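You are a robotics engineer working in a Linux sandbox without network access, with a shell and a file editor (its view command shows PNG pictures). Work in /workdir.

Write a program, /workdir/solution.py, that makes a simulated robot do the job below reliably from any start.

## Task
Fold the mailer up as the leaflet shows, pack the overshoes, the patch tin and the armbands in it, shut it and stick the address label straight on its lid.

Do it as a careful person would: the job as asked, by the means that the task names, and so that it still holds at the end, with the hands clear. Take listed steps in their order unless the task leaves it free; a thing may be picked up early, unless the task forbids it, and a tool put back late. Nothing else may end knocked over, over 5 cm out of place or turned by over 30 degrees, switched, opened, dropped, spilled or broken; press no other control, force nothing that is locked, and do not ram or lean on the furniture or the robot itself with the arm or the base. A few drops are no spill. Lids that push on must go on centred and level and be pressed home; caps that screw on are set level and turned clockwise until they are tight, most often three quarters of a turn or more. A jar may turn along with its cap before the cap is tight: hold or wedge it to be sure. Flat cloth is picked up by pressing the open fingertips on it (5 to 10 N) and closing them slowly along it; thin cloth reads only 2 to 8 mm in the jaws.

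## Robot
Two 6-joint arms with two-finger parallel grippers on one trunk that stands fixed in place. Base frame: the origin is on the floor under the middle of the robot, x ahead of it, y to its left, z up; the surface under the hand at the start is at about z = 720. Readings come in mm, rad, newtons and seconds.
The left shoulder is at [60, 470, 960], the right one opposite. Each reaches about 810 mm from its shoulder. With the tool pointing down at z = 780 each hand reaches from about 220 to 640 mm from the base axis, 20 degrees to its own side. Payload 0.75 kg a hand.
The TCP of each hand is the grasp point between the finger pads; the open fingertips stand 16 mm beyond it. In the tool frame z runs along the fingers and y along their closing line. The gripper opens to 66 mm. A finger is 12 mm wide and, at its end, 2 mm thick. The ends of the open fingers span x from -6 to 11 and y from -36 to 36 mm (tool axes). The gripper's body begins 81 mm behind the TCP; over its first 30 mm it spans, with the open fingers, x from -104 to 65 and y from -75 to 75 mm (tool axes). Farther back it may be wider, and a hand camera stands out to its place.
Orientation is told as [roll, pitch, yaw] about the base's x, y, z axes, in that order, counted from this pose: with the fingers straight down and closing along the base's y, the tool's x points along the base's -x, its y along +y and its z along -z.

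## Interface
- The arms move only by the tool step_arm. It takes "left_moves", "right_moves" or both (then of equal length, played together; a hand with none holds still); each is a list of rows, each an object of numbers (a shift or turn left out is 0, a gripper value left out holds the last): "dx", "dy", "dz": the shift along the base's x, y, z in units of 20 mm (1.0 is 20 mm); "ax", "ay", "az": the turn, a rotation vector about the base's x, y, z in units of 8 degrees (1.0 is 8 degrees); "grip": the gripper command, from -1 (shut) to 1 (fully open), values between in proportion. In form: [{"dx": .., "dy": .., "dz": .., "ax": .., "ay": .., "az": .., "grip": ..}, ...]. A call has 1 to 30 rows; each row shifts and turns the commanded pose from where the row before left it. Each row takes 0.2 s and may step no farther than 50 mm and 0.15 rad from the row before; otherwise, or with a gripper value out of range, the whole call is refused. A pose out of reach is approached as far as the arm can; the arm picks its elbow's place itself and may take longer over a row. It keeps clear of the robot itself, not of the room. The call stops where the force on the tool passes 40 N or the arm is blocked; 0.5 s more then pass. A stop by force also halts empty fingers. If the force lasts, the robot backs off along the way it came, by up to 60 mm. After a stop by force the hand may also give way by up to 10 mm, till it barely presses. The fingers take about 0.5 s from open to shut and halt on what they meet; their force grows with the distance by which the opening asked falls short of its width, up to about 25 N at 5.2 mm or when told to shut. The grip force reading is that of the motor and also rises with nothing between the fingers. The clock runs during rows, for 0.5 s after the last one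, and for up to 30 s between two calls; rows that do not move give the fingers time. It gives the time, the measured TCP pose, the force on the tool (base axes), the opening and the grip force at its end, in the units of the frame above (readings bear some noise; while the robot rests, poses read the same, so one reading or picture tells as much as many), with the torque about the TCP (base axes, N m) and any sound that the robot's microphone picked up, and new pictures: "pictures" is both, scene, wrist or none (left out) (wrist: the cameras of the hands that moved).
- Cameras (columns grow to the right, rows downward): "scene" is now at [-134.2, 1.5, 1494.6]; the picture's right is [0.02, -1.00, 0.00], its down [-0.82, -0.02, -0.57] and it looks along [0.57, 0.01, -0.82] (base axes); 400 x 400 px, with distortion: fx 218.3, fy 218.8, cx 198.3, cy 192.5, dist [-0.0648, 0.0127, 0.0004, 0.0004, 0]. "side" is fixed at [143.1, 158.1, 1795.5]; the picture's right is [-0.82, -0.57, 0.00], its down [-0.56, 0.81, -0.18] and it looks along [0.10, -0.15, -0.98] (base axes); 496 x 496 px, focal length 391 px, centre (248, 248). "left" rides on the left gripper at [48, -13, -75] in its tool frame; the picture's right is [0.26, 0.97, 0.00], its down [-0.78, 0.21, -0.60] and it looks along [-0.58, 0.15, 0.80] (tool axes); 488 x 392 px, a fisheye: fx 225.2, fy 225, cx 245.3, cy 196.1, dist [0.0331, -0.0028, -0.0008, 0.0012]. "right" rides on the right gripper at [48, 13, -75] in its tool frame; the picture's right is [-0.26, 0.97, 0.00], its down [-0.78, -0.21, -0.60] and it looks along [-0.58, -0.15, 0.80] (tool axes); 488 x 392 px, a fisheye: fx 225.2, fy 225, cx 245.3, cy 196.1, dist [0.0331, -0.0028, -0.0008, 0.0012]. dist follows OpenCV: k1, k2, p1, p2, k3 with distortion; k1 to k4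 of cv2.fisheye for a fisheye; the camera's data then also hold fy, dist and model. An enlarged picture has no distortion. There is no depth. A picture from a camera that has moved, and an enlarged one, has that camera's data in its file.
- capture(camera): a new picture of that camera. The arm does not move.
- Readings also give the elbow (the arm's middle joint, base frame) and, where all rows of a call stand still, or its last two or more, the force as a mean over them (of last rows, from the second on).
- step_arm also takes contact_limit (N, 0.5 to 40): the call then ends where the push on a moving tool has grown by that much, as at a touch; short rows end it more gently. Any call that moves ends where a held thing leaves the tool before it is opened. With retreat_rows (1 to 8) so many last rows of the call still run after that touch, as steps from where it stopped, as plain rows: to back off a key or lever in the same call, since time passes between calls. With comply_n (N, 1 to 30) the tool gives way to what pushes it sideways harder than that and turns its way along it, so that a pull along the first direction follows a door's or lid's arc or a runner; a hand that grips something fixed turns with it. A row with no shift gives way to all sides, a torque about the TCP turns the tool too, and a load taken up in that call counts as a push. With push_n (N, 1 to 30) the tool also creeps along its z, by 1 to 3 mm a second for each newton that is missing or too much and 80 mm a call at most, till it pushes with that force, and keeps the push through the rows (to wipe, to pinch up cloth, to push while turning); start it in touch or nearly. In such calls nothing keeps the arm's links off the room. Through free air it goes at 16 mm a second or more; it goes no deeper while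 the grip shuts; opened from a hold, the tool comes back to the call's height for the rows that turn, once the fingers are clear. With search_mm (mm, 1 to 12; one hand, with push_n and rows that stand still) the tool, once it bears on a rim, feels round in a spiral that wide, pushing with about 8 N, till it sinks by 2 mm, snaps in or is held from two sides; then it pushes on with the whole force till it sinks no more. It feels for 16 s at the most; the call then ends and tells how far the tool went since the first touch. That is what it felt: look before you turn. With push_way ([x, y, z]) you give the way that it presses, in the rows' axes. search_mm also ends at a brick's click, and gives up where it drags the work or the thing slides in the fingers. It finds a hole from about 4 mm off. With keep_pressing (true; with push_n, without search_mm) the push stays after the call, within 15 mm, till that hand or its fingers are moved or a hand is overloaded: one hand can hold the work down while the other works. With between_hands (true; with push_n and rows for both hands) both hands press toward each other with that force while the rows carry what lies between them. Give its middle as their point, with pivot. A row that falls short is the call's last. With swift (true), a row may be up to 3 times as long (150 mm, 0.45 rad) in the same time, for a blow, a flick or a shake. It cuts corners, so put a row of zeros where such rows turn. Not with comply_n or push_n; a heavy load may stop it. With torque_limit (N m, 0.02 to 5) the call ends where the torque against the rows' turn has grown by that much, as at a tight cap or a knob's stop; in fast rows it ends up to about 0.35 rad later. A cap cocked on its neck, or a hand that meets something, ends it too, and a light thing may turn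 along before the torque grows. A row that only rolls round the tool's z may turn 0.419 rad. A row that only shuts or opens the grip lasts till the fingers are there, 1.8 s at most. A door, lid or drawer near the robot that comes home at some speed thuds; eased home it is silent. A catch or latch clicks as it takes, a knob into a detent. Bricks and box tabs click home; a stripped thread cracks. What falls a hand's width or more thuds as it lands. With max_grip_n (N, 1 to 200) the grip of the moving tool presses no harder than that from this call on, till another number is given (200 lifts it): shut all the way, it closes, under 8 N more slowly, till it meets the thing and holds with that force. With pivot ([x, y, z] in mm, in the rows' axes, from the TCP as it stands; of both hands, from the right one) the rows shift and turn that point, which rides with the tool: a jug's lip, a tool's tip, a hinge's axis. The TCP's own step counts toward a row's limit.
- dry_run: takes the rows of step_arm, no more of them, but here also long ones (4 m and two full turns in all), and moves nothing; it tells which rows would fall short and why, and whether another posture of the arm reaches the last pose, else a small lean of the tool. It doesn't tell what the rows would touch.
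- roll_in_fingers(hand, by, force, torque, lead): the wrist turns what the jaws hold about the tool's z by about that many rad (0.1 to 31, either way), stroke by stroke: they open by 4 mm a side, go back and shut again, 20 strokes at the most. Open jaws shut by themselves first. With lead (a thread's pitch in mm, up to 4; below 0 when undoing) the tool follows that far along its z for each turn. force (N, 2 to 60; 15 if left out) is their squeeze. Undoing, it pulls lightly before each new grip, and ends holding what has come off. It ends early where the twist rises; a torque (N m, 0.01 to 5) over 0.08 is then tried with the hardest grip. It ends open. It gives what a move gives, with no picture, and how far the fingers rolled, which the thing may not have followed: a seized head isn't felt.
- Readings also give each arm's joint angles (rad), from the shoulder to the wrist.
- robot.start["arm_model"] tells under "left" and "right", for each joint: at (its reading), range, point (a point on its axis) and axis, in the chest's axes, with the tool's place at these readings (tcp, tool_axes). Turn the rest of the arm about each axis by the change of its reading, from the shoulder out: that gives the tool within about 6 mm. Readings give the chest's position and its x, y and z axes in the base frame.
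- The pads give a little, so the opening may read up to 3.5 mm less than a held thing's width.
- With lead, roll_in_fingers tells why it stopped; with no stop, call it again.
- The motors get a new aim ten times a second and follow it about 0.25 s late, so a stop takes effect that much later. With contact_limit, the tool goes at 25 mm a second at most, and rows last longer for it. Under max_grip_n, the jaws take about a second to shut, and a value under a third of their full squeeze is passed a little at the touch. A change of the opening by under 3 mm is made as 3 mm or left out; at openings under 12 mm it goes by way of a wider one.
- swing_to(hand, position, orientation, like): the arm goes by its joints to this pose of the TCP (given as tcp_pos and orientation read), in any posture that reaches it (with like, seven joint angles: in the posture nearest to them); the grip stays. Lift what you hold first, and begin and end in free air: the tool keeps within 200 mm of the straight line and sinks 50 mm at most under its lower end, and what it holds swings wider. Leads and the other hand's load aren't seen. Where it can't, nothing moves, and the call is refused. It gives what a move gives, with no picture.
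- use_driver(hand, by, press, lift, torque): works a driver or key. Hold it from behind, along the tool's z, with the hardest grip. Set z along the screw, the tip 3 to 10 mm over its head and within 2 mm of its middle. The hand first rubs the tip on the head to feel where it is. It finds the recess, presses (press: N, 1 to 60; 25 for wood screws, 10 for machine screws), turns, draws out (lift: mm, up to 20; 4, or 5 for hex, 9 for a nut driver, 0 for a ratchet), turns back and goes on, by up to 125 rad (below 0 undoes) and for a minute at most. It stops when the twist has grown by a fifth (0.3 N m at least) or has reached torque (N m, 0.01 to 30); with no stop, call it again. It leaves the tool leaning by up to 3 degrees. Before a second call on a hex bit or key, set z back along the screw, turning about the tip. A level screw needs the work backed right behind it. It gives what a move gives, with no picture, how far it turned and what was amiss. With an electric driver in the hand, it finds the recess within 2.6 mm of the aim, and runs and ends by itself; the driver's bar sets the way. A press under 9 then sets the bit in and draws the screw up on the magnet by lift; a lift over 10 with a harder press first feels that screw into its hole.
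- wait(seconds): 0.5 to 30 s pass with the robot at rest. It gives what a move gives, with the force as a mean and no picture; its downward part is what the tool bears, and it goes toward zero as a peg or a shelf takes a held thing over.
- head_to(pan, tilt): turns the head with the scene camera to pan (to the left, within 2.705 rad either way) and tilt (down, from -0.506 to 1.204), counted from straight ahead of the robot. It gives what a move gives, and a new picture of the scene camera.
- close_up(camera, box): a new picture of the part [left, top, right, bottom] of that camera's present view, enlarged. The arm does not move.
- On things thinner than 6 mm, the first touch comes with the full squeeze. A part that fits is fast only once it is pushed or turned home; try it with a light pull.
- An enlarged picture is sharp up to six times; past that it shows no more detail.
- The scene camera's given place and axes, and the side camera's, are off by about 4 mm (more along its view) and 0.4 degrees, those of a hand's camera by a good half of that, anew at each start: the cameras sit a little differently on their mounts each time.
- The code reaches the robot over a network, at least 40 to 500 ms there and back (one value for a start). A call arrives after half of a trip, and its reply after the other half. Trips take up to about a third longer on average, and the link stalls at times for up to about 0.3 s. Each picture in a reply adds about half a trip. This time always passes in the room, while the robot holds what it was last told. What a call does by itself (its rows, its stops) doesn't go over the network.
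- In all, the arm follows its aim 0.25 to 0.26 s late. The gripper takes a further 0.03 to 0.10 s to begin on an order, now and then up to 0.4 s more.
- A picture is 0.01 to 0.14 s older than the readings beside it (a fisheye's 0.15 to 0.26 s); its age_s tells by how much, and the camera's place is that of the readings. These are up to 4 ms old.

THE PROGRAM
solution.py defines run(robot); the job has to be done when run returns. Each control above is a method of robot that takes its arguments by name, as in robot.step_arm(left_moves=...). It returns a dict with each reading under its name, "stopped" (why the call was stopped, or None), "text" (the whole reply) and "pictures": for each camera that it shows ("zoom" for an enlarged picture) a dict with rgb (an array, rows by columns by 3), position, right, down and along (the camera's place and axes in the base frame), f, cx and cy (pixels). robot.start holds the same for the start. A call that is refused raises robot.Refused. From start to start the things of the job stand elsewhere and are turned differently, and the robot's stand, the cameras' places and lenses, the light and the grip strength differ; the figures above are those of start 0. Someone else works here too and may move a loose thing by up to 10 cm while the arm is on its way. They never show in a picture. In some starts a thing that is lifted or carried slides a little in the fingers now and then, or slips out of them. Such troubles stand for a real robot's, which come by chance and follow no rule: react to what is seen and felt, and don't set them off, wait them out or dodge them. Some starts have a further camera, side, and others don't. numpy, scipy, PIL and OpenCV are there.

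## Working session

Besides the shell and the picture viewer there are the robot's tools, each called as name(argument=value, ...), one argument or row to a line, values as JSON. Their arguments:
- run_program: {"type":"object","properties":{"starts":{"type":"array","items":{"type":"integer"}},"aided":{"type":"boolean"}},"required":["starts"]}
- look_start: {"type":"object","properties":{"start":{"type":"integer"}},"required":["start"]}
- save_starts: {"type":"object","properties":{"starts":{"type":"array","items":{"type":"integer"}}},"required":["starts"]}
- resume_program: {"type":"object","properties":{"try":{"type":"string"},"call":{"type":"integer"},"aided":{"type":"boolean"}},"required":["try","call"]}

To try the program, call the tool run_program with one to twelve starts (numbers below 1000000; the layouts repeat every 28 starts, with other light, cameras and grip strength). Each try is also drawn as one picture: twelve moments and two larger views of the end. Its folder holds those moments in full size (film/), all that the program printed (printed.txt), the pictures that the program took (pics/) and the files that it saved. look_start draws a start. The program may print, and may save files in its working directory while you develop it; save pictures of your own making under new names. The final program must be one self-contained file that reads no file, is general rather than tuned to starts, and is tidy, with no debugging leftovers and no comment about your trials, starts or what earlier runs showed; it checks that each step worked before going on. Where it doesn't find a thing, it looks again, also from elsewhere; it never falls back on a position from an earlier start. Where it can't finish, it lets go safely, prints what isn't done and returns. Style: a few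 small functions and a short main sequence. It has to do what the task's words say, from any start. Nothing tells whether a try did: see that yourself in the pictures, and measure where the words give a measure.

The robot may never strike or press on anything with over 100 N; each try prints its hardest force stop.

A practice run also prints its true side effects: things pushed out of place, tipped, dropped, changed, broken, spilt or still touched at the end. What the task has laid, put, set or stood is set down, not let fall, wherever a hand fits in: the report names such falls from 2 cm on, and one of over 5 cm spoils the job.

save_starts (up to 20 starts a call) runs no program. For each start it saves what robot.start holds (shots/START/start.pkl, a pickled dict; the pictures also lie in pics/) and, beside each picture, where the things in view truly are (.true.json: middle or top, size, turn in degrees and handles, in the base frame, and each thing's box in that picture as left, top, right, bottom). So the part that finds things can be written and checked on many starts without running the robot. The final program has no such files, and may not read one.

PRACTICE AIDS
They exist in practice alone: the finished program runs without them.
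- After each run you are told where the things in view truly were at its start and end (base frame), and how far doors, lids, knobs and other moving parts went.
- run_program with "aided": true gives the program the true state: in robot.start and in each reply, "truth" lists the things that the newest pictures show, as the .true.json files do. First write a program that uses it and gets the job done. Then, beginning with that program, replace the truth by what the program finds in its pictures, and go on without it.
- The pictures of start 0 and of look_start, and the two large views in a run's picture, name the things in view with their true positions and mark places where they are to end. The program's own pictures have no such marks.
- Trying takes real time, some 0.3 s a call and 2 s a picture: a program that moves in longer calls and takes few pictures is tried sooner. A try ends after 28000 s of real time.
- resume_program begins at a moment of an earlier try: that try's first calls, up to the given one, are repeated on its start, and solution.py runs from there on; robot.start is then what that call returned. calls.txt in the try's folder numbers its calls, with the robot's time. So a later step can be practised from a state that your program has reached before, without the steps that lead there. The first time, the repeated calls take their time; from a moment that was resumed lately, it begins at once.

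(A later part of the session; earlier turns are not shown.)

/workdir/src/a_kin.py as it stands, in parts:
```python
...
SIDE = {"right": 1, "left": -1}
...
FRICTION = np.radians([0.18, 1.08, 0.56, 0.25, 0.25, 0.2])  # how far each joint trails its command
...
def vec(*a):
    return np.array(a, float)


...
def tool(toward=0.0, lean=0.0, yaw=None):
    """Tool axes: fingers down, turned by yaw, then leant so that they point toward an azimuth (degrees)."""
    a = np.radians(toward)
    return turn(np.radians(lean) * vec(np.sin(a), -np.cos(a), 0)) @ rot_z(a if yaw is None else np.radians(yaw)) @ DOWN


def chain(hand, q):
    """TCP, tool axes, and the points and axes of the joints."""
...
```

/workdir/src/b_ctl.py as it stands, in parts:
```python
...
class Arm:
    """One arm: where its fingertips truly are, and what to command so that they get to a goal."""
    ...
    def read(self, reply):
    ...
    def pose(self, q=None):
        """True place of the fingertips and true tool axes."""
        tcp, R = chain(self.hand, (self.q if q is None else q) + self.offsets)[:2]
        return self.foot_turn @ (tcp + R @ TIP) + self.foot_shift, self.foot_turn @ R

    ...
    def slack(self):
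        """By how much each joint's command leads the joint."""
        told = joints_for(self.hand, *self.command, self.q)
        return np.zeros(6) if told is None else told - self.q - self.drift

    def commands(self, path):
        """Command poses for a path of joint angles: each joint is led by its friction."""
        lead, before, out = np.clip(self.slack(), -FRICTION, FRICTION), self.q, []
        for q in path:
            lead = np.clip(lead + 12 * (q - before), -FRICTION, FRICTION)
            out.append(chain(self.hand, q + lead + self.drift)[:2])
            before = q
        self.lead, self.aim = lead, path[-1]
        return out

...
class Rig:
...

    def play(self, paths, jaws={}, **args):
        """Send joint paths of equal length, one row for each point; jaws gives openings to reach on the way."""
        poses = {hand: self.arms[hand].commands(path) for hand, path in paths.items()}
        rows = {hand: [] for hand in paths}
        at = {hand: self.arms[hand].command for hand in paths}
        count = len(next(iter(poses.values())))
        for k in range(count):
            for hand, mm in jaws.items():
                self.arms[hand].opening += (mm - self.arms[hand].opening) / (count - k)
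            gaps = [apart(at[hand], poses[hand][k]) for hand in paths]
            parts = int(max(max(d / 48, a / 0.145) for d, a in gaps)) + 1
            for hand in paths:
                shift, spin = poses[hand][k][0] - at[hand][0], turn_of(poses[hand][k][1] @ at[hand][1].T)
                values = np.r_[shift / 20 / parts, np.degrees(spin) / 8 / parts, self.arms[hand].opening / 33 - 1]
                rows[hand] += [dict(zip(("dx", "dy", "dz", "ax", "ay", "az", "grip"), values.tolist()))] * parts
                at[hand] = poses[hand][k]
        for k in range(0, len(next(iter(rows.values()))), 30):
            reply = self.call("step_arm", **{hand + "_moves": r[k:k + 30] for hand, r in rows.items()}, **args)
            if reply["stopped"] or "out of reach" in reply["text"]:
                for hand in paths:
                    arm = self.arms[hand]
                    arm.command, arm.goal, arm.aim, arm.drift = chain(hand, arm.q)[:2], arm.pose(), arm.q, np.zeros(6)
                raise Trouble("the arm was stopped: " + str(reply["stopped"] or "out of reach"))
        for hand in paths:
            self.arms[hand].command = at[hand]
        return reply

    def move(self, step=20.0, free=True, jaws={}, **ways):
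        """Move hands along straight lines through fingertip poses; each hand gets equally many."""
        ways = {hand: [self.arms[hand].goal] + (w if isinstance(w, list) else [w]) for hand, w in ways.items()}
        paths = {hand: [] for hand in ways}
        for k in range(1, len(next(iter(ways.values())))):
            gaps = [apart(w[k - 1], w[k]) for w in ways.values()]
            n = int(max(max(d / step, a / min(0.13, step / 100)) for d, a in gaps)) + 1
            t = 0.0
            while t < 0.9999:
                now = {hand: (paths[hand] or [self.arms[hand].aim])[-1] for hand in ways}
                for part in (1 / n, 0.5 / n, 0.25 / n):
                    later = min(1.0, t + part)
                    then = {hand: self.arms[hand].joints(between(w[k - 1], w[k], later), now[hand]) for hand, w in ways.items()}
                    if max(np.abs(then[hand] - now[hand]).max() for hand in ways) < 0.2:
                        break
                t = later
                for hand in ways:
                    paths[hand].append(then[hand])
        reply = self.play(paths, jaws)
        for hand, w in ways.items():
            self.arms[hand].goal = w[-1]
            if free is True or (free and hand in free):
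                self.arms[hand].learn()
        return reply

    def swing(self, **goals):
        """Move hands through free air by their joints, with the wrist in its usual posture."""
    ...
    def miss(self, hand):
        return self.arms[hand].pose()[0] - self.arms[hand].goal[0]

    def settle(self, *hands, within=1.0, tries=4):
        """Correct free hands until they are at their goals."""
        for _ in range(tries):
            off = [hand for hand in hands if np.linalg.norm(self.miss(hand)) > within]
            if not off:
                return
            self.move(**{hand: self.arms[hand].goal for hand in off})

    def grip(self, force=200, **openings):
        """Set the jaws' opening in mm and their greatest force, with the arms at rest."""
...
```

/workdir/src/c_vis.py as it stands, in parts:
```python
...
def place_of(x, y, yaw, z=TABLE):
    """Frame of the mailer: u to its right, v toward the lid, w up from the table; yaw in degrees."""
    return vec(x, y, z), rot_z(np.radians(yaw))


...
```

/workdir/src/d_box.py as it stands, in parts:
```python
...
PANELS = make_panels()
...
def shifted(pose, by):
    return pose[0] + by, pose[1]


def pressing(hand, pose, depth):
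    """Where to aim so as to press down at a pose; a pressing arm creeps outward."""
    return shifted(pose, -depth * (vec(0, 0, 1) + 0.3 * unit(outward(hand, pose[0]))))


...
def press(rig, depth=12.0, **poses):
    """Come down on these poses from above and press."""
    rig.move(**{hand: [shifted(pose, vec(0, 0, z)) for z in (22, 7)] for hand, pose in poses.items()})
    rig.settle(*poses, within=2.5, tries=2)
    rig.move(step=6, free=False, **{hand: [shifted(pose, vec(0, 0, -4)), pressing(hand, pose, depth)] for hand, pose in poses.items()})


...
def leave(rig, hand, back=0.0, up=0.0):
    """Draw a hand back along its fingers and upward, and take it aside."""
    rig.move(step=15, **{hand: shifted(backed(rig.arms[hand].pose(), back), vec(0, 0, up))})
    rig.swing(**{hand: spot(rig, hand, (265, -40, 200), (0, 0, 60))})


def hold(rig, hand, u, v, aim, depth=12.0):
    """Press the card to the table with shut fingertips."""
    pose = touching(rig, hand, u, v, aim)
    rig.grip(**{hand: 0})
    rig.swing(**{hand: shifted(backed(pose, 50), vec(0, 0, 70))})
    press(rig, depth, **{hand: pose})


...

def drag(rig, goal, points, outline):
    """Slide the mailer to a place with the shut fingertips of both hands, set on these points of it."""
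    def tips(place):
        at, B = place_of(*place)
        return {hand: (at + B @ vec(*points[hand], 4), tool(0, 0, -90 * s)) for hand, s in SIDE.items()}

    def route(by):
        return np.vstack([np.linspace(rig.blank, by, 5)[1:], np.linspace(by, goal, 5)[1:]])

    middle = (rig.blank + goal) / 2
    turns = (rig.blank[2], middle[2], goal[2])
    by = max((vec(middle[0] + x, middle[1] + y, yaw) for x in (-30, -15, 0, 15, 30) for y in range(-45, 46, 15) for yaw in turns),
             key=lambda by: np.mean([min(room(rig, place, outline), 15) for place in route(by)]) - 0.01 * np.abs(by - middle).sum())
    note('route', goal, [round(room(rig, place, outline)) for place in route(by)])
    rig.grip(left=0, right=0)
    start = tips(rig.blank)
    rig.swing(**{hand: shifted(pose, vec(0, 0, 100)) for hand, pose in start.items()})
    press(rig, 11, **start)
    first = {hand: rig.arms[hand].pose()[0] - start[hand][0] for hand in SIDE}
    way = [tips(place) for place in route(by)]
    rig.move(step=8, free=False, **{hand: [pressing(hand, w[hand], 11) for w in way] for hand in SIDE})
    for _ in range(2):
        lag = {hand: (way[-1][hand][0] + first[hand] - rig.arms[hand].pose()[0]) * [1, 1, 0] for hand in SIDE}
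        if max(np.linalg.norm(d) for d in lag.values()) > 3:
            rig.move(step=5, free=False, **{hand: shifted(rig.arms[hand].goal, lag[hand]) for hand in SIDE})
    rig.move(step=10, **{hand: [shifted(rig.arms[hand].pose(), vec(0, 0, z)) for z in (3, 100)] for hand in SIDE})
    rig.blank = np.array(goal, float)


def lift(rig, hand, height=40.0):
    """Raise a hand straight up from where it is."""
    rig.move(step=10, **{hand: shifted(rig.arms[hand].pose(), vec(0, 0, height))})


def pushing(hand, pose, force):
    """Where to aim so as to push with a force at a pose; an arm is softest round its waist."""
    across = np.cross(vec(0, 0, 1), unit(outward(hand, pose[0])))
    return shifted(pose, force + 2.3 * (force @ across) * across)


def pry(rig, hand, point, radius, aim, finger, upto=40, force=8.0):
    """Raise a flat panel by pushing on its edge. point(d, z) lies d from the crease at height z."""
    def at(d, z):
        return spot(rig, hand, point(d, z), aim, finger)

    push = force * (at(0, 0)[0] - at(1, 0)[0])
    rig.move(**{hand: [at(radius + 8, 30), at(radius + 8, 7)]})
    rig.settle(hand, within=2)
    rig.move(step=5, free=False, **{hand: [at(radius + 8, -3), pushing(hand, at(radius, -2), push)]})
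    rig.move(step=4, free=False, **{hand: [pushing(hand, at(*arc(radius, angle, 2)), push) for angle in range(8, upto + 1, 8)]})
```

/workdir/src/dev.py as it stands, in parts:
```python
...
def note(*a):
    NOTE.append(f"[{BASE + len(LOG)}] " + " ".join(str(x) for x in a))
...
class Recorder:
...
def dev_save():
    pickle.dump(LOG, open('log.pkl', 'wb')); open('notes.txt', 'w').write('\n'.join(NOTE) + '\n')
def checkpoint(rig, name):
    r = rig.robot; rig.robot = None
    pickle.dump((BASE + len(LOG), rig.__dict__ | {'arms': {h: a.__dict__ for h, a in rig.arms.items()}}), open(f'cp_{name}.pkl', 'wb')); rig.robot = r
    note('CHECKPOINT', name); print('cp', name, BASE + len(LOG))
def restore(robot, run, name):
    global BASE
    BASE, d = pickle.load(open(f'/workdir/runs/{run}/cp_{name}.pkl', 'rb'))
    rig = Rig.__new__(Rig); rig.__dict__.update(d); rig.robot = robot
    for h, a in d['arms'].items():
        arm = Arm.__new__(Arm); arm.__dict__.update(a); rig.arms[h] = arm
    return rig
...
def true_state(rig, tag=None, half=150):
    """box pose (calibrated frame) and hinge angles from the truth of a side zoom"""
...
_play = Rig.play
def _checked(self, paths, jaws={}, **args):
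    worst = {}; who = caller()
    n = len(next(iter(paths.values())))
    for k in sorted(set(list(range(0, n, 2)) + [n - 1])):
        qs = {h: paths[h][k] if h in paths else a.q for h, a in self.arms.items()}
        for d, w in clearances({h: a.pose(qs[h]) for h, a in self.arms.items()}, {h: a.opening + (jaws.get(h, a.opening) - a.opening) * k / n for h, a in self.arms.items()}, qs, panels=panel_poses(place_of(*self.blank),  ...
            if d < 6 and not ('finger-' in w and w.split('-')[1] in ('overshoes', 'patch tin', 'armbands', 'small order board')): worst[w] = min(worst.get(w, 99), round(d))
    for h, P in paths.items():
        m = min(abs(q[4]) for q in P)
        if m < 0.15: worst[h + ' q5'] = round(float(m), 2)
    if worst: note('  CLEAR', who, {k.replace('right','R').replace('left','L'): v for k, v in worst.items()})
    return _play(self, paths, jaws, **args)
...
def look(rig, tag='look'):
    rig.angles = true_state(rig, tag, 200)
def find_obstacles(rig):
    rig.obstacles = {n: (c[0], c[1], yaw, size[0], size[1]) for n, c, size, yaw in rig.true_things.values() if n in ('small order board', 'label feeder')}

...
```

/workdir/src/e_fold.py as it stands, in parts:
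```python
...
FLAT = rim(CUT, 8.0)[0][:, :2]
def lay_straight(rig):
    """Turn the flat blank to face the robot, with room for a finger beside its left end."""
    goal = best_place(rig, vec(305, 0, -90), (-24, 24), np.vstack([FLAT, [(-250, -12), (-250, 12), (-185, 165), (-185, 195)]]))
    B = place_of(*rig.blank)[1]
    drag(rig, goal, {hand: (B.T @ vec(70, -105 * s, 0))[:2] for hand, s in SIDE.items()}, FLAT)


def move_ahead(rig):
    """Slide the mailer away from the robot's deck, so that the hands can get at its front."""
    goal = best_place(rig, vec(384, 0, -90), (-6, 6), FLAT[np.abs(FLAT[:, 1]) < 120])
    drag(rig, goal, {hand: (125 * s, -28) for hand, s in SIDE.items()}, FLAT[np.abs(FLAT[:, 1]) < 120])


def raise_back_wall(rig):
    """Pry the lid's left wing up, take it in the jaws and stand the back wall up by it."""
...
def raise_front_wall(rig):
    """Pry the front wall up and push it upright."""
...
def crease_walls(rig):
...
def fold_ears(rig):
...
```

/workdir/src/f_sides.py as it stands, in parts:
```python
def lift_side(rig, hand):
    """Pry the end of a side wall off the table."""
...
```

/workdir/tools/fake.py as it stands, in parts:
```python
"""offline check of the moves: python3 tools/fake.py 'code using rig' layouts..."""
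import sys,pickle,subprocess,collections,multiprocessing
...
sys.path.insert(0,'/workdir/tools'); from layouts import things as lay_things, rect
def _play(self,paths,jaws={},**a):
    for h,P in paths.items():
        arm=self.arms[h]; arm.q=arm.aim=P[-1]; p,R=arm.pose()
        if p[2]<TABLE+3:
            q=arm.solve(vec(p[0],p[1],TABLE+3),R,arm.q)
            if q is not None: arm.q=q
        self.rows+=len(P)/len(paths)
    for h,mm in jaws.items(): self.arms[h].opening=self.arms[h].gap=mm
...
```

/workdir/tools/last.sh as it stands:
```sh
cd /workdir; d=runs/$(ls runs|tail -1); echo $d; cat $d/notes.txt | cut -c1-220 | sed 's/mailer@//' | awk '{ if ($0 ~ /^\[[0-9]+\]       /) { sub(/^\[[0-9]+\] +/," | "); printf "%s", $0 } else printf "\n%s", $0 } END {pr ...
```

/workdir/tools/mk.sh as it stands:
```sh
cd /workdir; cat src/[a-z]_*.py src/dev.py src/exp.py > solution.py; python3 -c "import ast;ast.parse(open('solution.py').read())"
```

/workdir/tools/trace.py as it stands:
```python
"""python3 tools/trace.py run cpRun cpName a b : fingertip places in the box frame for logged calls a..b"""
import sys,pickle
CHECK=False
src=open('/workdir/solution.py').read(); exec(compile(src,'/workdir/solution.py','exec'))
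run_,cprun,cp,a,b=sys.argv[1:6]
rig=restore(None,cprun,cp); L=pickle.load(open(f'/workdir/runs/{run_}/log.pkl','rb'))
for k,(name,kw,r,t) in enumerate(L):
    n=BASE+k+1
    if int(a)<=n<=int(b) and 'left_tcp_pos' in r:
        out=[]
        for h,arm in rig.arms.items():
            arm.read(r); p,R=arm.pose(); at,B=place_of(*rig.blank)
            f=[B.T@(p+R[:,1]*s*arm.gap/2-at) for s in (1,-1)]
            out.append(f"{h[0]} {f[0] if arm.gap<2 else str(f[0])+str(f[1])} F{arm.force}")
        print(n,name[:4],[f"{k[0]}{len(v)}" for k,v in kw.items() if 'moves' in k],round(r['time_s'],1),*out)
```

resume_program(
  try="008_start9",
  call=51,
  aided=true,
)

```text
start 9: the program ran to its end; ended at 230 s after 71 calls; force stops 1, the hardest at 40 N; side effects: mailer right side is still touched; mailer left side is still touched; picture: runs/036_start9/film.png
truly, at the start (base frame, mm): mailer middle [333.0, 29.0, 721.0], turned -91.0 degrees; overshoes middle [394.0, 490.0, 737.0], turned 93.0 degrees; mailer inside top [337.0, 29.0, 723.0], turned -91.0 degrees; patch tin middle [415.0, 392.0, 737.0], turned 9.0 degrees; armbands middle [418.0, 314.0, 737.0], turned 14.0 degrees; address label middle [368.0, -263.0, 795.0], turned -118.0 degrees; mailer front wall middle [247.0, 30.0, 721.0], turned to 0.0 degrees (shut 90.0, open 0.0); mailer right front ear middle [247.0, -83.0, 721.0], turned to -0.0 degrees (shut 90.0, open 0.0); small order board middle [408.0, 406.0, 724.0], turned 9.0 degrees; mailer right outer wall middle [331.0, -96.0, 721.0], turned to -0.0 degrees (shut 90.0, open 0.0); mailer back wall middle [418.0, 29.0, 721.0], turned to -0.0 degrees (shut 90.0, open 0.0); mailer left front ear middle [250.0, 144.0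, 721.0], turned to -0.0 degrees (shut 90.0, open 0.0); mailer left outer wall middle [334.0, 154.0, 721.0], turned to -0.0 degrees (shut 90.0, open 0.0); mailer right wall top middle [331.0, -130.0, 721.0], turned to 0.0 degrees (shut 90.0, open 0.0); mailer right back ear middle [416.0, -85.0, 721.0], turned to 0.0 degrees (shut 90.0, open 0.0); mailer left wall top middle [334.0, 189.0, 721.0], turned to 0.0 degrees (shut 90.0, open 0.0)
truly, at the end (base frame, mm): mailer middle [359.0, 20.0, 721.0], turned -95.0 degrees; overshoes middle [394.0, 490.0, 737.0], turned 93.0 degrees; mailer inside top [363.0, 20.0, 723.0], turned -95.0 degrees; patch tin middle [415.0, 392.0, 737.0], turned 9.0 degrees; armbands middle [418.0, 314.0, 737.0], turned 14.0 degrees; address label middle [368.0, -263.0, 795.0], turned -118.0 degrees; mailer right outer wall middle [349.0, -104.0, 721.0], turned to -0.0 degrees (shut 90.0, open 0.0); mailer left outer wall middle [370.0, 145.0, 721.0], turned to -0.0 degrees (shut 90.0, open 0.0); mailer right wall top middle [346.0, -139.0, 722.0], turned to 0.9 degrees (shut 90.0, open 0.0); mailer left wall top middle [373.0, 179.0, 722.0], turned to 1.0 degrees (shut 90.0, open 0.0); mailer left front ear middle [285.0, 141.0, 722.0], turned to 0.1 degrees (shut 90.0, open 0.0); mailer right front ear middle [266.0, -86.0, 722.0], turned to 0.4 degrees (shut 90.0, open 0.0); mailer left inner wall middle [375.0, 211.0, 735.0], turned to 24.7 degrees (shut 90.0, open 0.0); mailer right inner wall middle [343.0, -173.0, 722.0], turned to 0.4 degrees (shut 90.0, open 0.0); mailer right back ear middle [428.0, -100.0, 739.0], turned to 0.1 degrees (shut 90.0, open 0.0); mailer left back ear middle [447.0, 127.0, 739.0], turned to 0.1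 degrees (shut 90.0, open 0.0)
truly, parts that move: mailer front wall turns from 90 (shut) to 0 (open) degrees: 0 at the start, 0 to 0.1 on the way, 0.1 at the end; mailer right front ear turns from 90 (shut) to 0 (open) degrees: -0 at the start, -0 to 0.4 on the way, 0.4 at the end; mailer right outer wall turns from 90 (shut) to 0 (open) degrees: -0 at the start, -0.1 to 0.4 on the way, -0 at the end; mailer back wall turns from 90 (shut) to 0 (open) degrees: -0 at the start, -0 to 76 on the way, 37.6 at the end; mailer left front ear turns from 90 (shut) to 0 (open) degrees: -0 at the start, -0 to 0.1 on the way, 0.1 at the end; mailer left outer wall turns from 90 (shut) to 0 (open) degrees: -0 at the start, -0.1 to 0.2 on the way, -0 at the end; mailer right wall top turns from 90 (shut) to 0 (open) degrees: 0 at the start, 0 to 0.9 on the way, 0.9 at the end; mailer right back ear turns from 90 (shut) to 0 (open) degrees: 0 at the start, -0.1 to 0.1 on the way, 0.1 at the end
cp prelift 80
py", line 1124, in _checked
    return _play(self, paths, jaws, **args)
  File "solution.py", line 224, in play
    raise Trouble("the arm was stopped: " + str(reply["stopped"] or "out of reach"))
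<run_path>.Trouble: the arm was stopped: stopped in row 14 (right hand): the force on the tool passed its limit at 40 N (the readings are from after the stop); the commanded pose is now the measured one
```

```bash
cd /workdir && sh tools/last.sh
```

```text
runs/036_start9

[52]  [333.0, 29.0, 721.0],-91.0,0
[52] true_off [-2.9  2.   0.5]
[52] route [293.   4. -90.] [15, 22, 27, 33, 32, 31, 31, 30]
[62] look [311.0, 10.0, 722.0],-94.0,0
[72] look [311.0, 12.0, 721.0],-94.0,0
[76] side pried [193.   -3.9  53.1] [-2.4  8.5  1. ] 66.1 | Linwa=53 Lwato=7 [311.0, 11.0, 721.0],-93.0,0
[80] look Linwa=25 [310.0, 8.0, 722.0],-93.0,0
[80] CHECKPOINT prelift
[88] look [311.0, 9.0, 722.0],-93.0,0
[94] look Lliwi=15 Linwa=25 [311.0, 9.0, 722.0],-93.0,0
[103] look Lliwi=17 [308.0, 7.0, 721.0],-94.0,0
[115] look Linwa=25 [306.0, 6.0, 721.0],-93.0,0
[115] route [384.  28. -90.] [27, 24, 21, 18, 9, 4, 4, 7]
[122]   TEXT ['stops so far: 1, the hardest at 40 N', 'stopped in row 14 (right hand): the force on the tool passed its limit at 40 N (the readings are from after the stop); the commanded pose is now the measured one'] s
```

```bash
cd /workdir && python3 tools/trace.py 036_start9 008_start9 cal 53 61; python3 tools/trace.py 036_start9 008_start9 cal 116 122
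```

```text
53 step ['l2', 'r2'] 83.0 r [510.6 -60.9 245.8] F[ 4.6 -1.  -0.5] l [-444.4  -69.3  239.7] F[10.4  0.3  1.6]
54 step ['r19', 'l19'] 87.5 r [108.7  69.1  92.8] F[-14.2 -14.6   0.9] l [-110.4   66.4  100.9] F[-10.7  10.4   2.4]
55 step ['r5', 'l5'] 89.2 r [104.4  66.2   6.6] F[-7.4 -6.9  5.1] l [-107.2   68.     6.7] F[-9.1  8.7  4.6]
56 step ['r1', 'l1'] 90.1 r [107.6  69.2   6.6] F[-4.9 -4.9 -4.9] l [-105.4   70.4    7.9] F[ 5.7 -5.1 -7.8]
57 step ['r1', 'l1'] 91.0 r [106.   68.7   8.8] F[ 1.1  0.5 -7.1] l [-103.3   71.5   13.9] F[ 12.5 -12.1  -6.6]
58 step ['r4', 'l4'] 92.5 r [104.   73.4   2.2] F[ 8.9 10.4 15.8] l [-104.9   71.6    2.1] F[ 6.7 -4.9 17.7]
59 step ['r16', 'l16'] 96.4 r [134.6  37.4   2.3] F[-12.5 -14.2  11.8] l [-73.7  30.2   2.4] F[  9.  -12.8  -0.9]
60 step ['r2', 'l2'] 97.5 r [132.7  38.    2.2] F[-11.  -16.3  13.5] l [-75.9  31.9   2.1] F[  1.  -11.6  12.9]
61 step ['r12', 'l12'] 100.6 r [133.6  42.  101.9] F[-1.6 -1.1 -8.9] l [-75.8  33.9 102. ] F[-1.9  1.3 -8.1]
116 step ['l2', 'r2'] 215.6 r [286.1 -80.4 203.9] F[ 9.   7.6 -0.4] l [-244.2  -49.8  205.8] F[ 3.6 -3.7 -2.8]
117 step ['r23', 'l23'] 220.9 r [149.2 -58.1 102.1] F[ -7.6 -12.6   1.7] l [-104.7  -52.2  100.4] F[-6.7 10.7  2.1]
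118 step ['r5', 'l5'] 222.7 r [149.9 -60.6  10.4] F[-1.3 -3.1  5.6] l [-104.4  -53.4    9.9] F[-5.5  8.3  5.6]
119 step ['r1', 'l1'] 223.6 r [150.6 -59.4   9.9] F[ -7.8 -12.2   3.8] l [-102.4  -49.4   11.8] F[ 4.3 -6.3 -6.5]
120 step ['r1'] 224.5 r [149.8 -59.5  10.2] F[-6.  -8.   5.4] l [-101.8  -48.3   12. ] F[ 5.5 -8.9 -7.3]
121 step ['r4', 'l4'] 226.0 r [147.3 -57.1   1.7] F[ 4.4  5.  21.8] l [-100.6  -50.4    1.9] F[ 0.7  0.7 25.2]
122 step ['r16', 'l16'] 229.4 r [128.4  -5.5   2.4] F[ 9.8 11.6  1.5] l [-116.1    7.7    2.3] F[12.2 -7.2  1.5]
```

```bash
cd /workdir && cat > src/exp.py <<'E'
def drag2(rig, goal, mode, depth):
    B = place_of(*rig.blank)[1]; points={hand: (B.T @ vec(70, -105 * s, 0))[:2] for hand, s in SIDE.items()}
    def tips(place):
        at, B = place_of(*place)
        return {hand: (at + B @ vec(*points[hand], 3), tool(0, 0, -90 * s)) for hand, s in SIDE.items()}
    start = tips(rig.blank); b0=rig.blank.copy()
    rig.move(**{hand: [shifted(pose, vec(0, 0, z)) for z in (40, 6)] for hand, pose in start.items()})
    rig.move(step=6, free=False, **{hand: pressing(hand, pose, depth) for hand, pose in start.items()})
    f0=[rig.arms[h].force for h in SIDE]
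    way = [tips(place) for place in np.linspace(rig.blank, goal, 5)[1:]]
    play=rig.play; cm=Arm.commands
    if mode=='A': rig.play=lambda p,j: play(p,j,push_n=4)
    if mode=='B':
        def commands(self,path):
            lead, before, out = np.clip(self.slack(), -FRICTION, FRICTION), self.q, []
            before=self.aim
            for q in path:
                lead = np.clip(lead + 12 * (q - before), -FRICTION, FRICTION); lead[1]=FRICTION[1]
                out.append(chain(self.hand, q + lead + self.drift)[:2]); before = q
            self.lead, self.aim = lead, path[-1]
            return out
        Arm.commands=commands
    try: rig.move(step=8, free=False, **{hand: [pressing(hand, w[hand], depth) for w in way] for hand in SIDE})
    except Trouble: note('STOP')
    rig.__dict__.pop('play',0); Arm.commands=cm
    f1=[rig.arms[h].force for h in SIDE]; lag=[rig.arms[h].pose()[0]-way[-1][h][0] for h in SIDE]
    rig.move(step=10, free=mode!='A', **{hand: [shifted(rig.arms[hand].pose(), vec(0, 0, z)) for z in (3, 50)] for hand in SIDE})
    ms=[rig.miss(h) for h in SIDE]
    if mode=='A':
        for h,a in rig.arms.items(): a.command=shifted(a.command,rig.miss(h)*[0,0,1])
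    look(rig); note(mode,depth,'move',goal-b0,'err',rig.blank-goal,'F',*f0,*f1,'lag',*lag,'miss',*ms)
def run(robot):
    robot=Recorder(robot); rig=restore(robot,'008_start9','cal'); rig.angles={}
    try:
        true_state(rig,'',500); rig.grip(left=0,right=0)
        rig.swing(**{h:(vec(400,29-105*s,820),tool(0,0,-90*s)) for h,s in SIDE.items()})
        for mode,depth in (('B',7),('A',4),('B',10)):
            for g in ((285,0,-90),(320,50,-100),(280,40,-75),(330,28,-90)): drag2(rig,vec(*g),mode,depth)
    except Exception: print(traceback.format_exc()[-400:])
    finally: dev_save()
E
sh tools/mk.sh
```

```text
(no output)
```

resume_program(
  try="008_start9",
  call=51,
  aided=true,
)

```text
start 9: the program ran to its end; ended at 180 s after 63 calls; force stops 0; side effects: mailer right back ear is still touched; mailer right side is still touched; picture: runs/037_start9/film.png
truly, at the start (base frame, mm): mailer middle [333.0, 29.0, 721.0], turned -91.0 degrees; overshoes middle [394.0, 490.0, 737.0], turned 93.0 degrees; mailer inside top [337.0, 29.0, 723.0], turned -91.0 degrees; patch tin middle [415.0, 392.0, 737.0], turned 9.0 degrees; armbands middle [418.0, 314.0, 737.0], turned 14.0 degrees; address label middle [368.0, -263.0, 795.0], turned -118.0 degrees; mailer front wall middle [247.0, 30.0, 721.0], turned to 0.0 degrees (shut 90.0, open 0.0); mailer right front ear middle [247.0, -83.0, 721.0], turned to -0.0 degrees (shut 90.0, open 0.0); small order board middle [408.0, 406.0, 724.0], turned 9.0 degrees; mailer right outer wall middle [331.0, -96.0, 721.0], turned to -0.0 degrees (shut 90.0, open 0.0); mailer back wall middle [418.0, 29.0, 721.0], turned to -0.0 degrees (shut 90.0, open 0.0); mailer left front ear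 middle [250.0, 144.0, 721.0], turned to -0.0 degrees (shut 90.0, open 0.0); mailer left outer wall middle [334.0, 154.0, 721.0], turned to -0.0 degrees (shut 90.0, open 0.0); mailer right wall top middle [331.0, -130.0, 721.0], turned to 0.0 degrees (shut 90.0, open 0.0); mailer right back ear middle [416.0, -85.0, 721.0], turned to 0.0 degrees (shut 90.0, open 0.0); mailer left wall top middle [334.0, 189.0, 721.0], turned to 0.0 degrees (shut 90.0, open 0.0)
truly, at the end (base frame, mm): mailer middle [338.0, 27.0, 757.0], turned -94.0 degrees; overshoes middle [403.0, 509.0, 737.0], turned 96.0 degrees; mailer inside top [342.0, 27.0, 759.0], turned -94.0 degrees; patch tin middle [429.0, 412.0, 737.0], turned 12.0 degrees; armbands middle [435.0, 334.0, 737.0], turned 17.0 degrees; address label middle [368.0, -263.0, 795.0], turned -118.0 degrees; mailer right back ear middle [414.0, -92.0, 766.0], turned to -3.4 degrees (shut 90.0, open 0.0); mailer left back ear middle [429.0, 134.0, 748.0], turned to 0.0 degrees (shut 90.0, open 0.0); mailer right outer wall middle [329.0, -97.0, 766.0], turned to -3.7 degrees (shut 90.0, open 0.0); mailer right wall top middle [327.0, -132.0, 767.0], turned to 0.4 degrees (shut 90.0, open 0.0); mailer left outer wall middle [346.0, 151.0, 747.0], turned to 0.2 degrees (shut 90.0, open 0.0); mailer right inner wall middle [324.0, -166.0, 768.0], turned to -0.0 degrees (shut 90.0, open 0.0); mailer left wall top middle [349.0, 186.0, 744.0], turned to 0.0 degrees (shut 90.0, open 0.0); mailer left lid wing middle [514.0, 120.0, 748.0], turned to 0.9 degrees (shut 90.0, open 0.0); mailer back wall middle [423.0, 21.0, 757.0], turned to -0.6 degrees (shut 90.0, open 0.0); mailer right lid wing middle [500.0, -89.0, 766.0], turned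 to 0.2 degrees (shut 90.0, open 0.0)
truly, parts that move: mailer front wall turns from 90 (shut) to 0 (open) degrees: 0 at the start, 0 to 0 on the way, 0 at the end; mailer right front ear turns from 90 (shut) to 0 (open) degrees: -0 at the start, -0 to -0 on the way, -0 at the end; mailer right outer wall turns from 90 (shut) to 0 (open) degrees: -0 at the start, -7.1 to 2.6 on the way, -3.7 at the end; mailer back wall turns from 90 (shut) to 0 (open) degrees: -0 at the start, -0.6 to 2.1 on the way, -0.6 at the end; mailer left front ear turns from 90 (shut) to 0 (open) degrees: -0 at the start, -0 to -0 on the way, -0 at the end; mailer left outer wall turns from 90 (shut) to 0 (open) degrees: -0 at the start, -1.6 to 1.2 on the way, 0.2 at the end; mailer right wall top turns from 90 (shut) to 0 (open) degrees: 0 at the start, 0 to 0.4 on the way, 0.4 at the end; mailer right back ear turns from 90 (shut) to 0 (open) degrees: 0 at the start, -5.7 to 2.1 on the way, -3.4 at the end
```

```bash
cd /workdir && sh tools/last.sh | grep -v look
```

```text
runs/037_start9

[52]  [333.0, 29.0, 721.0],-91.0,0
[52] true_off [-2.9  2.   0.5]
[59] B 7 move [-45.  -31.3   0.3] err [10.1  5.7 -0.7] F [ 9.2  9.4 14. ] [ 2.3 -2.9 16.2] [15.4 13.9  9.4] [13.1 -3.6 10.8] lag [ 6.3  0.5 -0.9] [11.6  3.9 -0.8] miss [ 3.2 -2.9 -1.2] [ 3.3 -0.1 -1.7]
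[64] B 7 move [24.9 44.3 -9.3] err [-0.5 -8.6  2.2] F [ 2.9  1.9 16.8] [ 3.7 -5.7 14.7] [-11.9 -20.   12.5] [-14.2   7.8  10. ] lag [ 5.  -5.  -0.6] [-1.7 -4.4 -0.6] miss [ 3.  -2.  -4.6] [ 2.8 -0.9  1.2]
[69] B 7 move [-39.5  -1.4  22.8] err [ 6.1  0.6 -3.4] F [ 7.2  7.7 15.5] [ 6.2 -5.  16. ] [-13.  -19.3   9.7] [14.3 -7.7 12. ] lag [ 4.4 -4.  -0.4] [ 7.7  0.7 -0.8] miss [ 2.4 -3.8 -5.3] [1.  1.9 2.7]
[74] B 7 move [ 43.9 -12.6 -11.6] err [-7.9  6.4  1.7] F [ 5.6  5.8 16.1] [ 2.4 -5.1 17.6] [ 5.8 13.6 14.5] [-16.   14.3  12.7] lag [-5.8  7.4 -0.9] [ 0.8  0.7 -0.9] miss [ 0.8 -3.6 -4.2] [ 2.5  1.3 -2.7]
[79] A 4 move [-37.1 -34.4  -1.7] err [14.1 16.4 -0.2] F [-3.4 -4.4  9.7] [ 2.2 -2.7 12.8] [15.8 11.2  9.4] [-5.7 12.3  7. ] lag [ 9.  12.5 -0.5] [ 4.6  3.9 -0.7] miss [ -1.2   3.5 -18.8] [ 2.6 -0.3  0.8]
[84] A 4 move [20.9 33.6 -9.8] err [-1.  -6.7  2.5] F [3.2 3.6 7.4] [ 4.7 -6.3 13.8] [-12.4 -18.1  10.6] [-13.6   8.8   8.8] lag [ 6.1  2.  -0.4] [ 0.6 -2.8 -0.5] miss [ 2.4  1.7 -6.6] [ 2.9  0.4 -2.1]
[89] A 4 move [-39.   -3.3  22.5] err [13.8 -6.2 -4.5] F [-1.3 -1.4 11.6] [ 2.3 -3.1 10.4] [-14.  -20.2   7.8] [14.  -7.3  7.7] lag [ 6.1 -3.1 -0.5] [14.7 -7.  -0.8] miss [ 3.1 -1.5 -5.8] [  5.6  -0.2 -11.5]
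[94] A 4 move [ 36.2  -5.8 -10.5] err [-9.8  4.9  5.9] F [1.4 3.8 9.5] [ 4.7 -4.7 13.4] [4.1 7.9 8.3] [-14.9  14.2   8.4] lag [ 1.7  7.6 -0.7] [ 4.1 -0.3 -0.9] miss [  2.6  -2.5 -16.8] [ 4.6 -0.9 -1.2]
[99] B 10 move [-35.2 -32.9  -5.9] err [14.1  5.2 -0.8] F [ 7.2  6.9 16.5] [ 2.1 -1.5 20.2] [11.2  8.6  7.7] [-4.4 13.7 14. ] lag [ 6.3  1.5 -2.4] [11.5  2.  -0.8] miss [4.5 1.3 0.5] [ 4.5 -0.7  1.2]
[104] B 10 move [20.9 44.8 -9.2] err [ 11.9 -12.6   7.7] F [-0.9 -1.  16.5] [ 2.8 -2.  20.7] [-10.9 -23.2  18.5] [-15.    7.2  15.6] lag [ 10.3 -11.5  -2.4] [-4.4 -6.7 -1. ] miss [ 0.7 -2.  -7.9] [ 1.   1.7 -2.5]
[109] B 10 move [-51.9   2.6  17.3] err [31.  20.9 -7.7] F [ 7.8  8.2 16.8] [ 3.9 -3.9 16.7] [-13.7 -23.3  14.3] [18.4 -5.2 12.6] lag [ 2.8 -5.5 -2.1] [14.3  0.9 -0.7] miss [ 0.7 -0.1 -5.3] [ 2.7 -1.3  0.3]
[114] B 10 move [ 19.  -32.9  -7.3] err [ 4.7  0.9 -3.6] F [ 7.6 10.6 16.2] [ 3.7 -4.1 21.1] [11.3 18.4 10.7] [-14.6  15.3  16.9] lag [-2.5  2.2 -2.6] [ 1.9  3.3 -0.8] miss [ 0.4 -5.3 -5.4] [ 1.5  3.2 -2. ]
```

```bash
cd /workdir
python3 - <<'E'
s=open('src/b_ctl.py').read()
s=s.replace('''    def commands(self, path):
        """Command poses for a path of joint angles: each joint is led by its friction."""''','''    def commands(self, path, down=False):
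        """Command poses for a path of joint angles: each joint is led by its friction; down keeps the shoulder bearing down."""''')
s=s.replace('''            lead = np.clip(lead + 12 * (q - before), -FRICTION, FRICTION)
''','''            lead = np.clip(lead + 12 * (q - before) + [0, down, 0, 0, 0, 0], -FRICTION, FRICTION)
''')
s=s.replace('def play(self, paths, jaws={}, **args):','def play(self, paths, jaws={}, down=False):').replace('self.arms[hand].commands(path) for','self.arms[hand].commands(path, down) for').replace('for hand, r in rows.items()}, **args)','for hand, r in rows.items()})')
s=s.replace('def move(self, step=20.0, free=True, jaws={}, **ways):','def move(self, step=20.0, free=True, jaws={}, down=False, **ways):').replace('reply = self.play(paths, jaws)','reply = self.play(paths, jaws, down)')
open('src/b_ctl.py','w').write(s)
s=open('src/dev.py').read()
s=s.replace('def _checked(self, paths, jaws={}, **args):','def _checked(self, paths, jaws={}, down=False):').replace('return _play(self, paths, jaws, **args)','return _play(self, paths, jaws, down)')
open('src/dev.py','w').write(s)
s=open('tools/fake.py').read()
s=s.replace('def _play(self,paths,jaws={},**a):','def _play(self,paths,jaws={},down=False):')
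open('tools/fake.py','w').write(s)

s=open('src/d_box.py').read()
s=s.replace('''    rig.settle(*poses, within=2.5, tries=2)
''','')
s=s.replace('for z in (22, 7)]','for z in (22, 5)]').replace("vec(*points[hand], 4)","vec(*points[hand], 3)")
s=s.replace('press(rig, 11, **start)','press(rig, 7, **start)').replace('rig.move(step=8, free=False, **{hand: [pressing(hand, w[hand], 11)','rig.move(step=8, free=False, down=True, **{hand: [pressing(hand, w[hand], 7)')
s=s.replace('rig.move(step=5, free=False, **{hand: shifted(rig.arms[hand].goal, lag','rig.move(step=5, free=False, down=True, **{hand: shifted(rig.arms[hand].goal, lag')
s=s.replace('rig.move(step=5, free=False, **{hand: [at(radius + 8, -3), pushing(hand, at(radius, -2), push)]})','rig.move(step=5, free=False, down=True, **{hand: [at(radius + 8, -3), pushing(hand, at(radius, -2), push)]})')
s=s.replace('''def drag(rig, goal''','''def firm_point(rig, hand):
    """A point of the flat blank on a hand's own side, well away from its cuts."""
    def depth(point):
        return min(14, max(cv2.pointPolygonTest(np.float32(panel[3]), tuple(point), True) for panel in PANELS.values()))
    B = place_of(*rig.blank)[1]
    return max(((B.T @ vec(x, -y * SIDE[hand], 0))[:2] for y in (105, 115, 90, 125, 80) for x in (75, 85, 95, 65)), key=depth)


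def drag(rig, goal''')
open('src/d_box.py','w').write(s)
s=open('src/e_fold.py').read()
s=s.replace('''    B = place_of(*rig.blank)[1]
    drag(rig, goal, {hand: (B.T @ vec(70, -105 * s, 0))[:2] for hand, s in SIDE.items()}, FLAT)''','''    drag(rig, goal, {hand: firm_point(rig, hand) for hand in SIDE}, FLAT)''')
open('src/e_fold.py','w').write(s)
E
cat > src/exp.py <<'E'
def part1(rig):
    find_obstacles(rig); lay_straight(rig); look(rig)
    leave(rig,'left'); hold(rig,'right',10,10,(90,10,-90),16)
    lift_side(rig,'left'); lift(rig,'right',60); look(rig); checkpoint(rig,'prelift')
    raise_back_wall(rig); look(rig); move_ahead(rig); look(rig); leave(rig,'left'); checkpoint(rig,'dragged')
    raise_front_wall(rig); look(rig); checkpoint(rig,'front1')
    crease_walls(rig); look(rig); checkpoint(rig,'walls')
def run(robot):
    robot=Recorder(robot); rig=restore(robot,'008_start9','cal'); rig.angles={}
    try:
        true_state(rig,'',500); part1(rig)
        fold_ears(rig); look(rig); checkpoint(rig,'ears')
    except Exception: print(traceback.format_exc()[-400:])
    finally: dev_save()
E
sh tools/mk.sh; python3 tools/fake.py "part1(rig)" 9
```

```text
press:665<hold:683 R d405-R top 0@9x1; R d405-table 2@9x1; R d405-R outer 2@9x1
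time 238
```

resume_program(
  try="008_start9",
  call=51,
  aided=true,
)

```text
start 9: the program ran to its end; ended at 571 s after 221 calls; force stops 0; side effects: none; picture: runs/038_start9/film.png
truly, at the start (base frame, mm): mailer middle [333.0, 29.0, 721.0], turned -91.0 degrees; overshoes middle [394.0, 490.0, 737.0], turned 93.0 degrees; mailer inside top [337.0, 29.0, 723.0], turned -91.0 degrees; patch tin middle [415.0, 392.0, 737.0], turned 9.0 degrees; armbands middle [418.0, 314.0, 737.0], turned 14.0 degrees; address label middle [368.0, -263.0, 795.0], turned -118.0 degrees; mailer front wall middle [247.0, 30.0, 721.0], turned to 0.0 degrees (shut 90.0, open 0.0); mailer right front ear middle [247.0, -83.0, 721.0], turned to -0.0 degrees (shut 90.0, open 0.0); small order board middle [408.0, 406.0, 724.0], turned 9.0 degrees; mailer right outer wall middle [331.0, -96.0, 721.0], turned to -0.0 degrees (shut 90.0, open 0.0); mailer back wall middle [418.0, 29.0, 721.0], turned to -0.0 degrees (shut 90.0, open 0.0); mailer left front ear middle [250.0, 144.0, 721.0], turned to -0.0 degrees (shut 90.0, open 0.0); mailer left outer wall middle [334.0, 154.0, 721.0], turned to -0.0 degrees (shut 90.0, open 0.0); mailer right wall top middle [331.0, -130.0, 721.0], turned to 0.0 degrees (shut 90.0, open 0.0); mailer right back ear middle [416.0, -85.0, 721.0], turned to 0.0 degrees (shut 90.0, open 0.0); mailer left wall top middle [334.0, 189.0, 721.0], turned to 0.0 degrees (shut 90.0, open 0.0)
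truly, at the end (base frame, mm): mailer middle [389.0, 22.0, 721.0], turned -91.0 degrees; overshoes middle [394.0, 490.0, 737.0], turned 93.0 degrees; mailer inside top [393.0, 22.0, 723.0], turned -91.0 degrees; patch tin middle [415.0, 392.0, 737.0], turned 9.0 degrees; armbands middle [418.0, 314.0, 737.0], turned 14.0 degrees; address label middle [368.0, -263.0, 795.0], turned -118.0 degrees; label feeder middle [406.0, -284.0, 757.0], turned -118.0 degrees; mailer left inner wall middle [393.0, 214.0, 733.0], turned to 21.7 degrees (shut 90.0, open 0.0); mailer right inner wall middle [385.0, -172.0, 722.0], turned to 0.5 degrees (shut 90.0, open 0.0); mailer right lid wing middle [487.0, -85.0, 828.0], turned to -0.2 degrees (shut 90.0, open 0.0); mailer left lid wing middle [489.0, 125.0, 828.0], turned to 4.6 degrees (shut 90.0, open 0.0); mailer right wall top middle [386.0, -138.0, 722.0], turned to -0.3 degrees (shut 90.0, open 0.0); mailer left wall top middle [392.0, 182.0, 722.0], turned to 0.2 degrees (shut 90.0, open 0.0); small order board middle [408.0, 406.0, 724.0], turned 9.0 degrees; mailer right outer wall middle [387.0, -103.0, 722.0], turned to 0.1 degrees (shut 90.0, open 0.0); mailer left outer wall middle [392.0, 147.0, 722.0], turned to 0.1 degrees (shut 90.0, open 0.0)
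truly, parts that move: mailer front wall turns from 90 (shut) to 0 (open) degrees: 0 at the start, 0 to 0.8 on the way, 0.6 at the end; mailer right front ear turns from 90 (shut) to 0 (open) degrees: -0 at the start, -0 to 1.1 on the way, 0.9 at the end; mailer right outer wall turns from 90 (shut) to 0 (open) degrees: -0 at the start, -0.1 to 0.8 on the way, 0.1 at the end; mailer back wall turns from 90 (shut) to 0 (open) degrees: -0 at the start, -0 to 147.5 on the way, 66.9 at the end; mailer left front ear turns from 90 (shut) to 0 (open) degrees: -0 at the start, -0 to 0.1 on the way, 0 at the end; mailer left outer wall turns from 90 (shut) to 0 (open) degrees: -0 at the start, -0.1 to 0.5 on the way, 0.1 at the end; mailer right wall top turns from 90 (shut) to 0 (open) degrees: 0 at the start, -0.7 to 0.9 on the way, -0.3 at the end; mailer right back ear turns from 90 (shut) to 0 (open) degrees: 0 at the start, -25.9 to 147.2 on the way, 86.3 at the end
cp prelift 79
cp dragged 124
cp front1 145
cp back 188
cp walls 217
cp ears 272
```

```bash
cd /workdir && sh tools/last.sh
```

```text
runs/038_start9

[52]  [333.0, 29.0, 721.0],-91.0,0
[52] true_off [-2.9  2.   0.5]
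[52] route [293.   4. -90.] [15, 22, 27, 33, 32, 31, 31, 30]
[60] look [299.0, 1.0, 722.0],-90.0,0
[69] look [300.0, 3.0, 721.0],-90.0,0
[75] side pried [195.5  -3.2  51.7] [-1.   8.2  0.2] 66.1 | Linwa=49 Lwato=8 [299.0, 2.0, 721.0],-89.0,0
[79] look Linwa=22 [298.0, 0.0, 722.0],-89.0,0
[79] CHECKPOINT prelift
[86] look [299.0, 1.0, 722.0],-89.0,0
[93] look Lliwi=17 Linwa=22 [300.0, 1.0, 722.0],-89.0,0
[101] look Lliwi=20 [298.0, 0.0, 721.0],-90.0,0
[113] look Linwa=22 [296.0, -1.0, 721.0],-88.0,0
[113] route [384.  28. -90.] [22, 22, 20, 12, 5, 5, 8, 7]
[115]   CLEAR press:664<drag:730 {'L rail-deck': 4}
[116]   CLEAR press:665<drag:730 {'L rail-deck': 3}
[117]   CLEAR drag:733<move_ahead:777 {'L rail-deck': 5, 'L rail-L wing': 0}
[118]   CLEAR drag:737<move_ahead:777 {'L rail-L wing': 0}
[119]   CLEAR drag:737<move_ahead:777 {'L rail-L wing': 0}
[120]   CLEAR drag:738<move_ahead:777 {'L rail-L wing': 1}
[122] look Rwato=1 Linwa=22 [384.0, 27.0, 722.0],-90.0,0
[124] CHECKPOINT dragged
[129]   CLEAR press:665<hold:683 {'R d405-R top': 0, 'R d405-table': 2, 'R d405-R outer': 2}
[131] look bawa=34 Rwato=1 [387.0, 30.0, 721.0],-90.0,0
[134] pried [ 35.3 -84.9  39.3] [-2.8  3.5 -8.1] 62.6 | frwa=1 bawa=34 Rouwa=1 [393.0, 30.0, 721.0],-92.0,0
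[137] look frwa=1 bawa=34 Rouwa=1 [393.0, 30.0, 721.0],-92.0,0
[139] up [ 50.7 -36.5  48.8] [-7.4  8.7  2.9] 40.6 | bawa=34 frwa=1 Rouwa=1 [393.0, 30.0, 721.0],-92.0,0
[145] look frwa=1 Linwa=22 bawa=34 [389.0, 25.0, 722.0],-92.0,0
[145] CHECKPOINT front1
[154] look frwa=1 Lliwi=2 bawa=34 [391.0, 27.0, 721.0],-92.0,0
[164] look Lliwi=6 li=2 bawa=61 [378.0, 26.0, 722.0],-93.0,0
[164]   CLEAR set_crease:843<crease_walls:876 {'L fish-L wing': 0, 'L rail-flap': 3, 'L stalk-L wing': 2}
[165] over [54.  13.6 47.1] [-9.8  9.8  8.3] 0.0 | Rinwa=1 Rbaea=-1 Lliwi=5 Lbaea=-1 bawa=136 li=2 Rfrea=1 [378.0, 26.0, 721.0],-92.0,0
[168] [51.9 14.8 40.5] [ -3.3   1.7 -15. ]
[170] [50.3 12.4 34.2] [ -5.3   4.1 -13.6]
[172] [50.4 11.  32.2] [-6.7  6.5 -9.2]
[174] [57.1  5.8 35.1] [-5.5  5.4 -9.2]
[176] [57.2  5.3 33.6] [-4.1  4.3 -6.9]
[178] [56.3  8.5 33.8] [-4.3  3.7 -4.9]
[180] [56.3  8.3 33.8] [-4.4  3.1 -2.9]
[182] [56.7  7.3 35.8] [-4.   2.2 -3.9]
[182] held [56.7  7.3 35.8] [11.4 -6.  -6.3] 0.0 | Rwato=-1 Rinwa=1 Lbaea=-19 Rbaea=-19 Lliwi=5 bawa=143 li=1 [373.0, 28.0, 722.0],-91.0,0
[184]   CLEAR set_crease:854<crease_walls:876 {'L fish-L wing': 0, 'L stalk-L wing': 1, 'L rail-flap': 0}
[188] look Rinwa=1 Rfrea=1 Rbaea=-10 bawa=86 frwa=1 li=1 [372.0, 28.0, 722.0],-90.0,0
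[188] CHECKPOINT back
[192] over [39.  -1.7 48.1] [-6.4 11.1  5.2] 33.9 | Rinwa=1 bawa=86 Rfrea=1 Rbaea=-10 li=1 Lbaea=-10 frwa=1 [372.0, 28.0, 722.0],-90.0,0
[195] [38.3  5.1 34.5] [ 0.5  1.3 -1. ]
[197] [42.3  4.8 40.5] [1.1 0.5 0. ]
[199] [41.3  6.2 44.3] [ 1.   0.2 -2.5]
[201] [37.8  6.9 42.1] [ 0.6  1.7 -1.8]
[203] [40.   5.6 41.2] [0.8 2.1 0. ]
[205] [42.3  5.9 42.7] [ 0.8  1.4 -0.1]
[207] [40.3  4.1 42.8] [ 1.8  1.6 -0.3]
[209] [40.9  7.3 42.6] [ 1.1  1.6 -0.2]
[209] held [40.9  7.3 42.6] [-6.2  9.2  3.8] 33.9 | Rinwa=1 bawa=86 Rfrea=1 Rbaea=-10 Lbaea=-10 li=1 Lliwi=5 [372.0, 28.0, 722.0],-90.0,0
[217] look Lliwi=5 Linwa=22 Rinwa=1 Rbaea=-10 [370.0, 23.0, 721.0],-91.0,0
[217] CHECKPOINT walls
[220]   CLEAR brace:923<fold_ears:941 {'L rail-L wing': 0, 'L rail-lid': 0}
[221]   CLEAR brace:924<fold_ears:941 {'L rail-L wing': 0, 'L rail-lid': 0, 'L rail-back': 6, 'L rail-L back ear': 2}
[223] look frwa=1 bawa=84 Lbaea=-10 li=1 Lliwi=5 Linwa=22 [371.0, 21.0, 721.0],-91.0,0
[226]   CLEAR fold_ear:909<fold_ears:945 {'R fish-label feeder': 5}
[228] back ear [61.2 46.2 32.2] [-5.5 -4.8  6.7] 0.0 | Rbaea=147 bawa=66 frwa=1 Lbaea=-10 [372.0, 21.0, 721.0],-91.0,0
[231] look bawa=66 Rbaea=86 Lbaea=-10 [372.0, 21.0, 721.0],-91.0,0
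[235] front ear [ 52.5 -43.6  33.8] [-5.7 -8.5  3.4] 0.0 | Rfrea=1 bawa=66 Rbaea=86 Lbaea=-10 [372.0, 20.0, 721.0],-91.0,0
[238] look bawa=66 Lbaea=-10 Rbaea=86 Rfrea=1 [372.0, 20.0, 721.0],-91.0,0
[248]   CLEAR brace:924<fold_ears:941 {'R rail-R back ear': 0}
[250] look Rbaea=86 bawa=68 Rfrea=1 [381.0, 22.0, 721.0],-91.0,0
[255] back ear [50.5 50.5 37.9] [-5.2  2.6  5.2] 0.0 | Lbaea=156 bawa=66 Rbaea=86 Lliwi=5 Rfrea=1 [382.0, 22.0, 721.0],-92.0,0
[258] look Lliwi=5 Rbaea=86 Rfrea=1 bawa=66 Lbaea=92 Linwa=22 [382.0, 22.0, 721.0],-92.0,0
[262] front ear [ 58.5 -48.3  30.5] [ 1.2 -0.3  3.1] 0.0 | Rbaea=86 Rfrea=1 bawa=66 Lbaea=92 [382.0, 22.0, 721.0],-92.0,0
[265] look Rbaea=86 Rfrea=1 bawa=66 Lbaea=92 Linwa=22 [382.0, 22.0, 721.0],-92.0,0
[272] look Linwa=22 Lliwi=5 [389.0, 22.0, 721.0],-91.0,0
[272] CHECKPOINT ears
```

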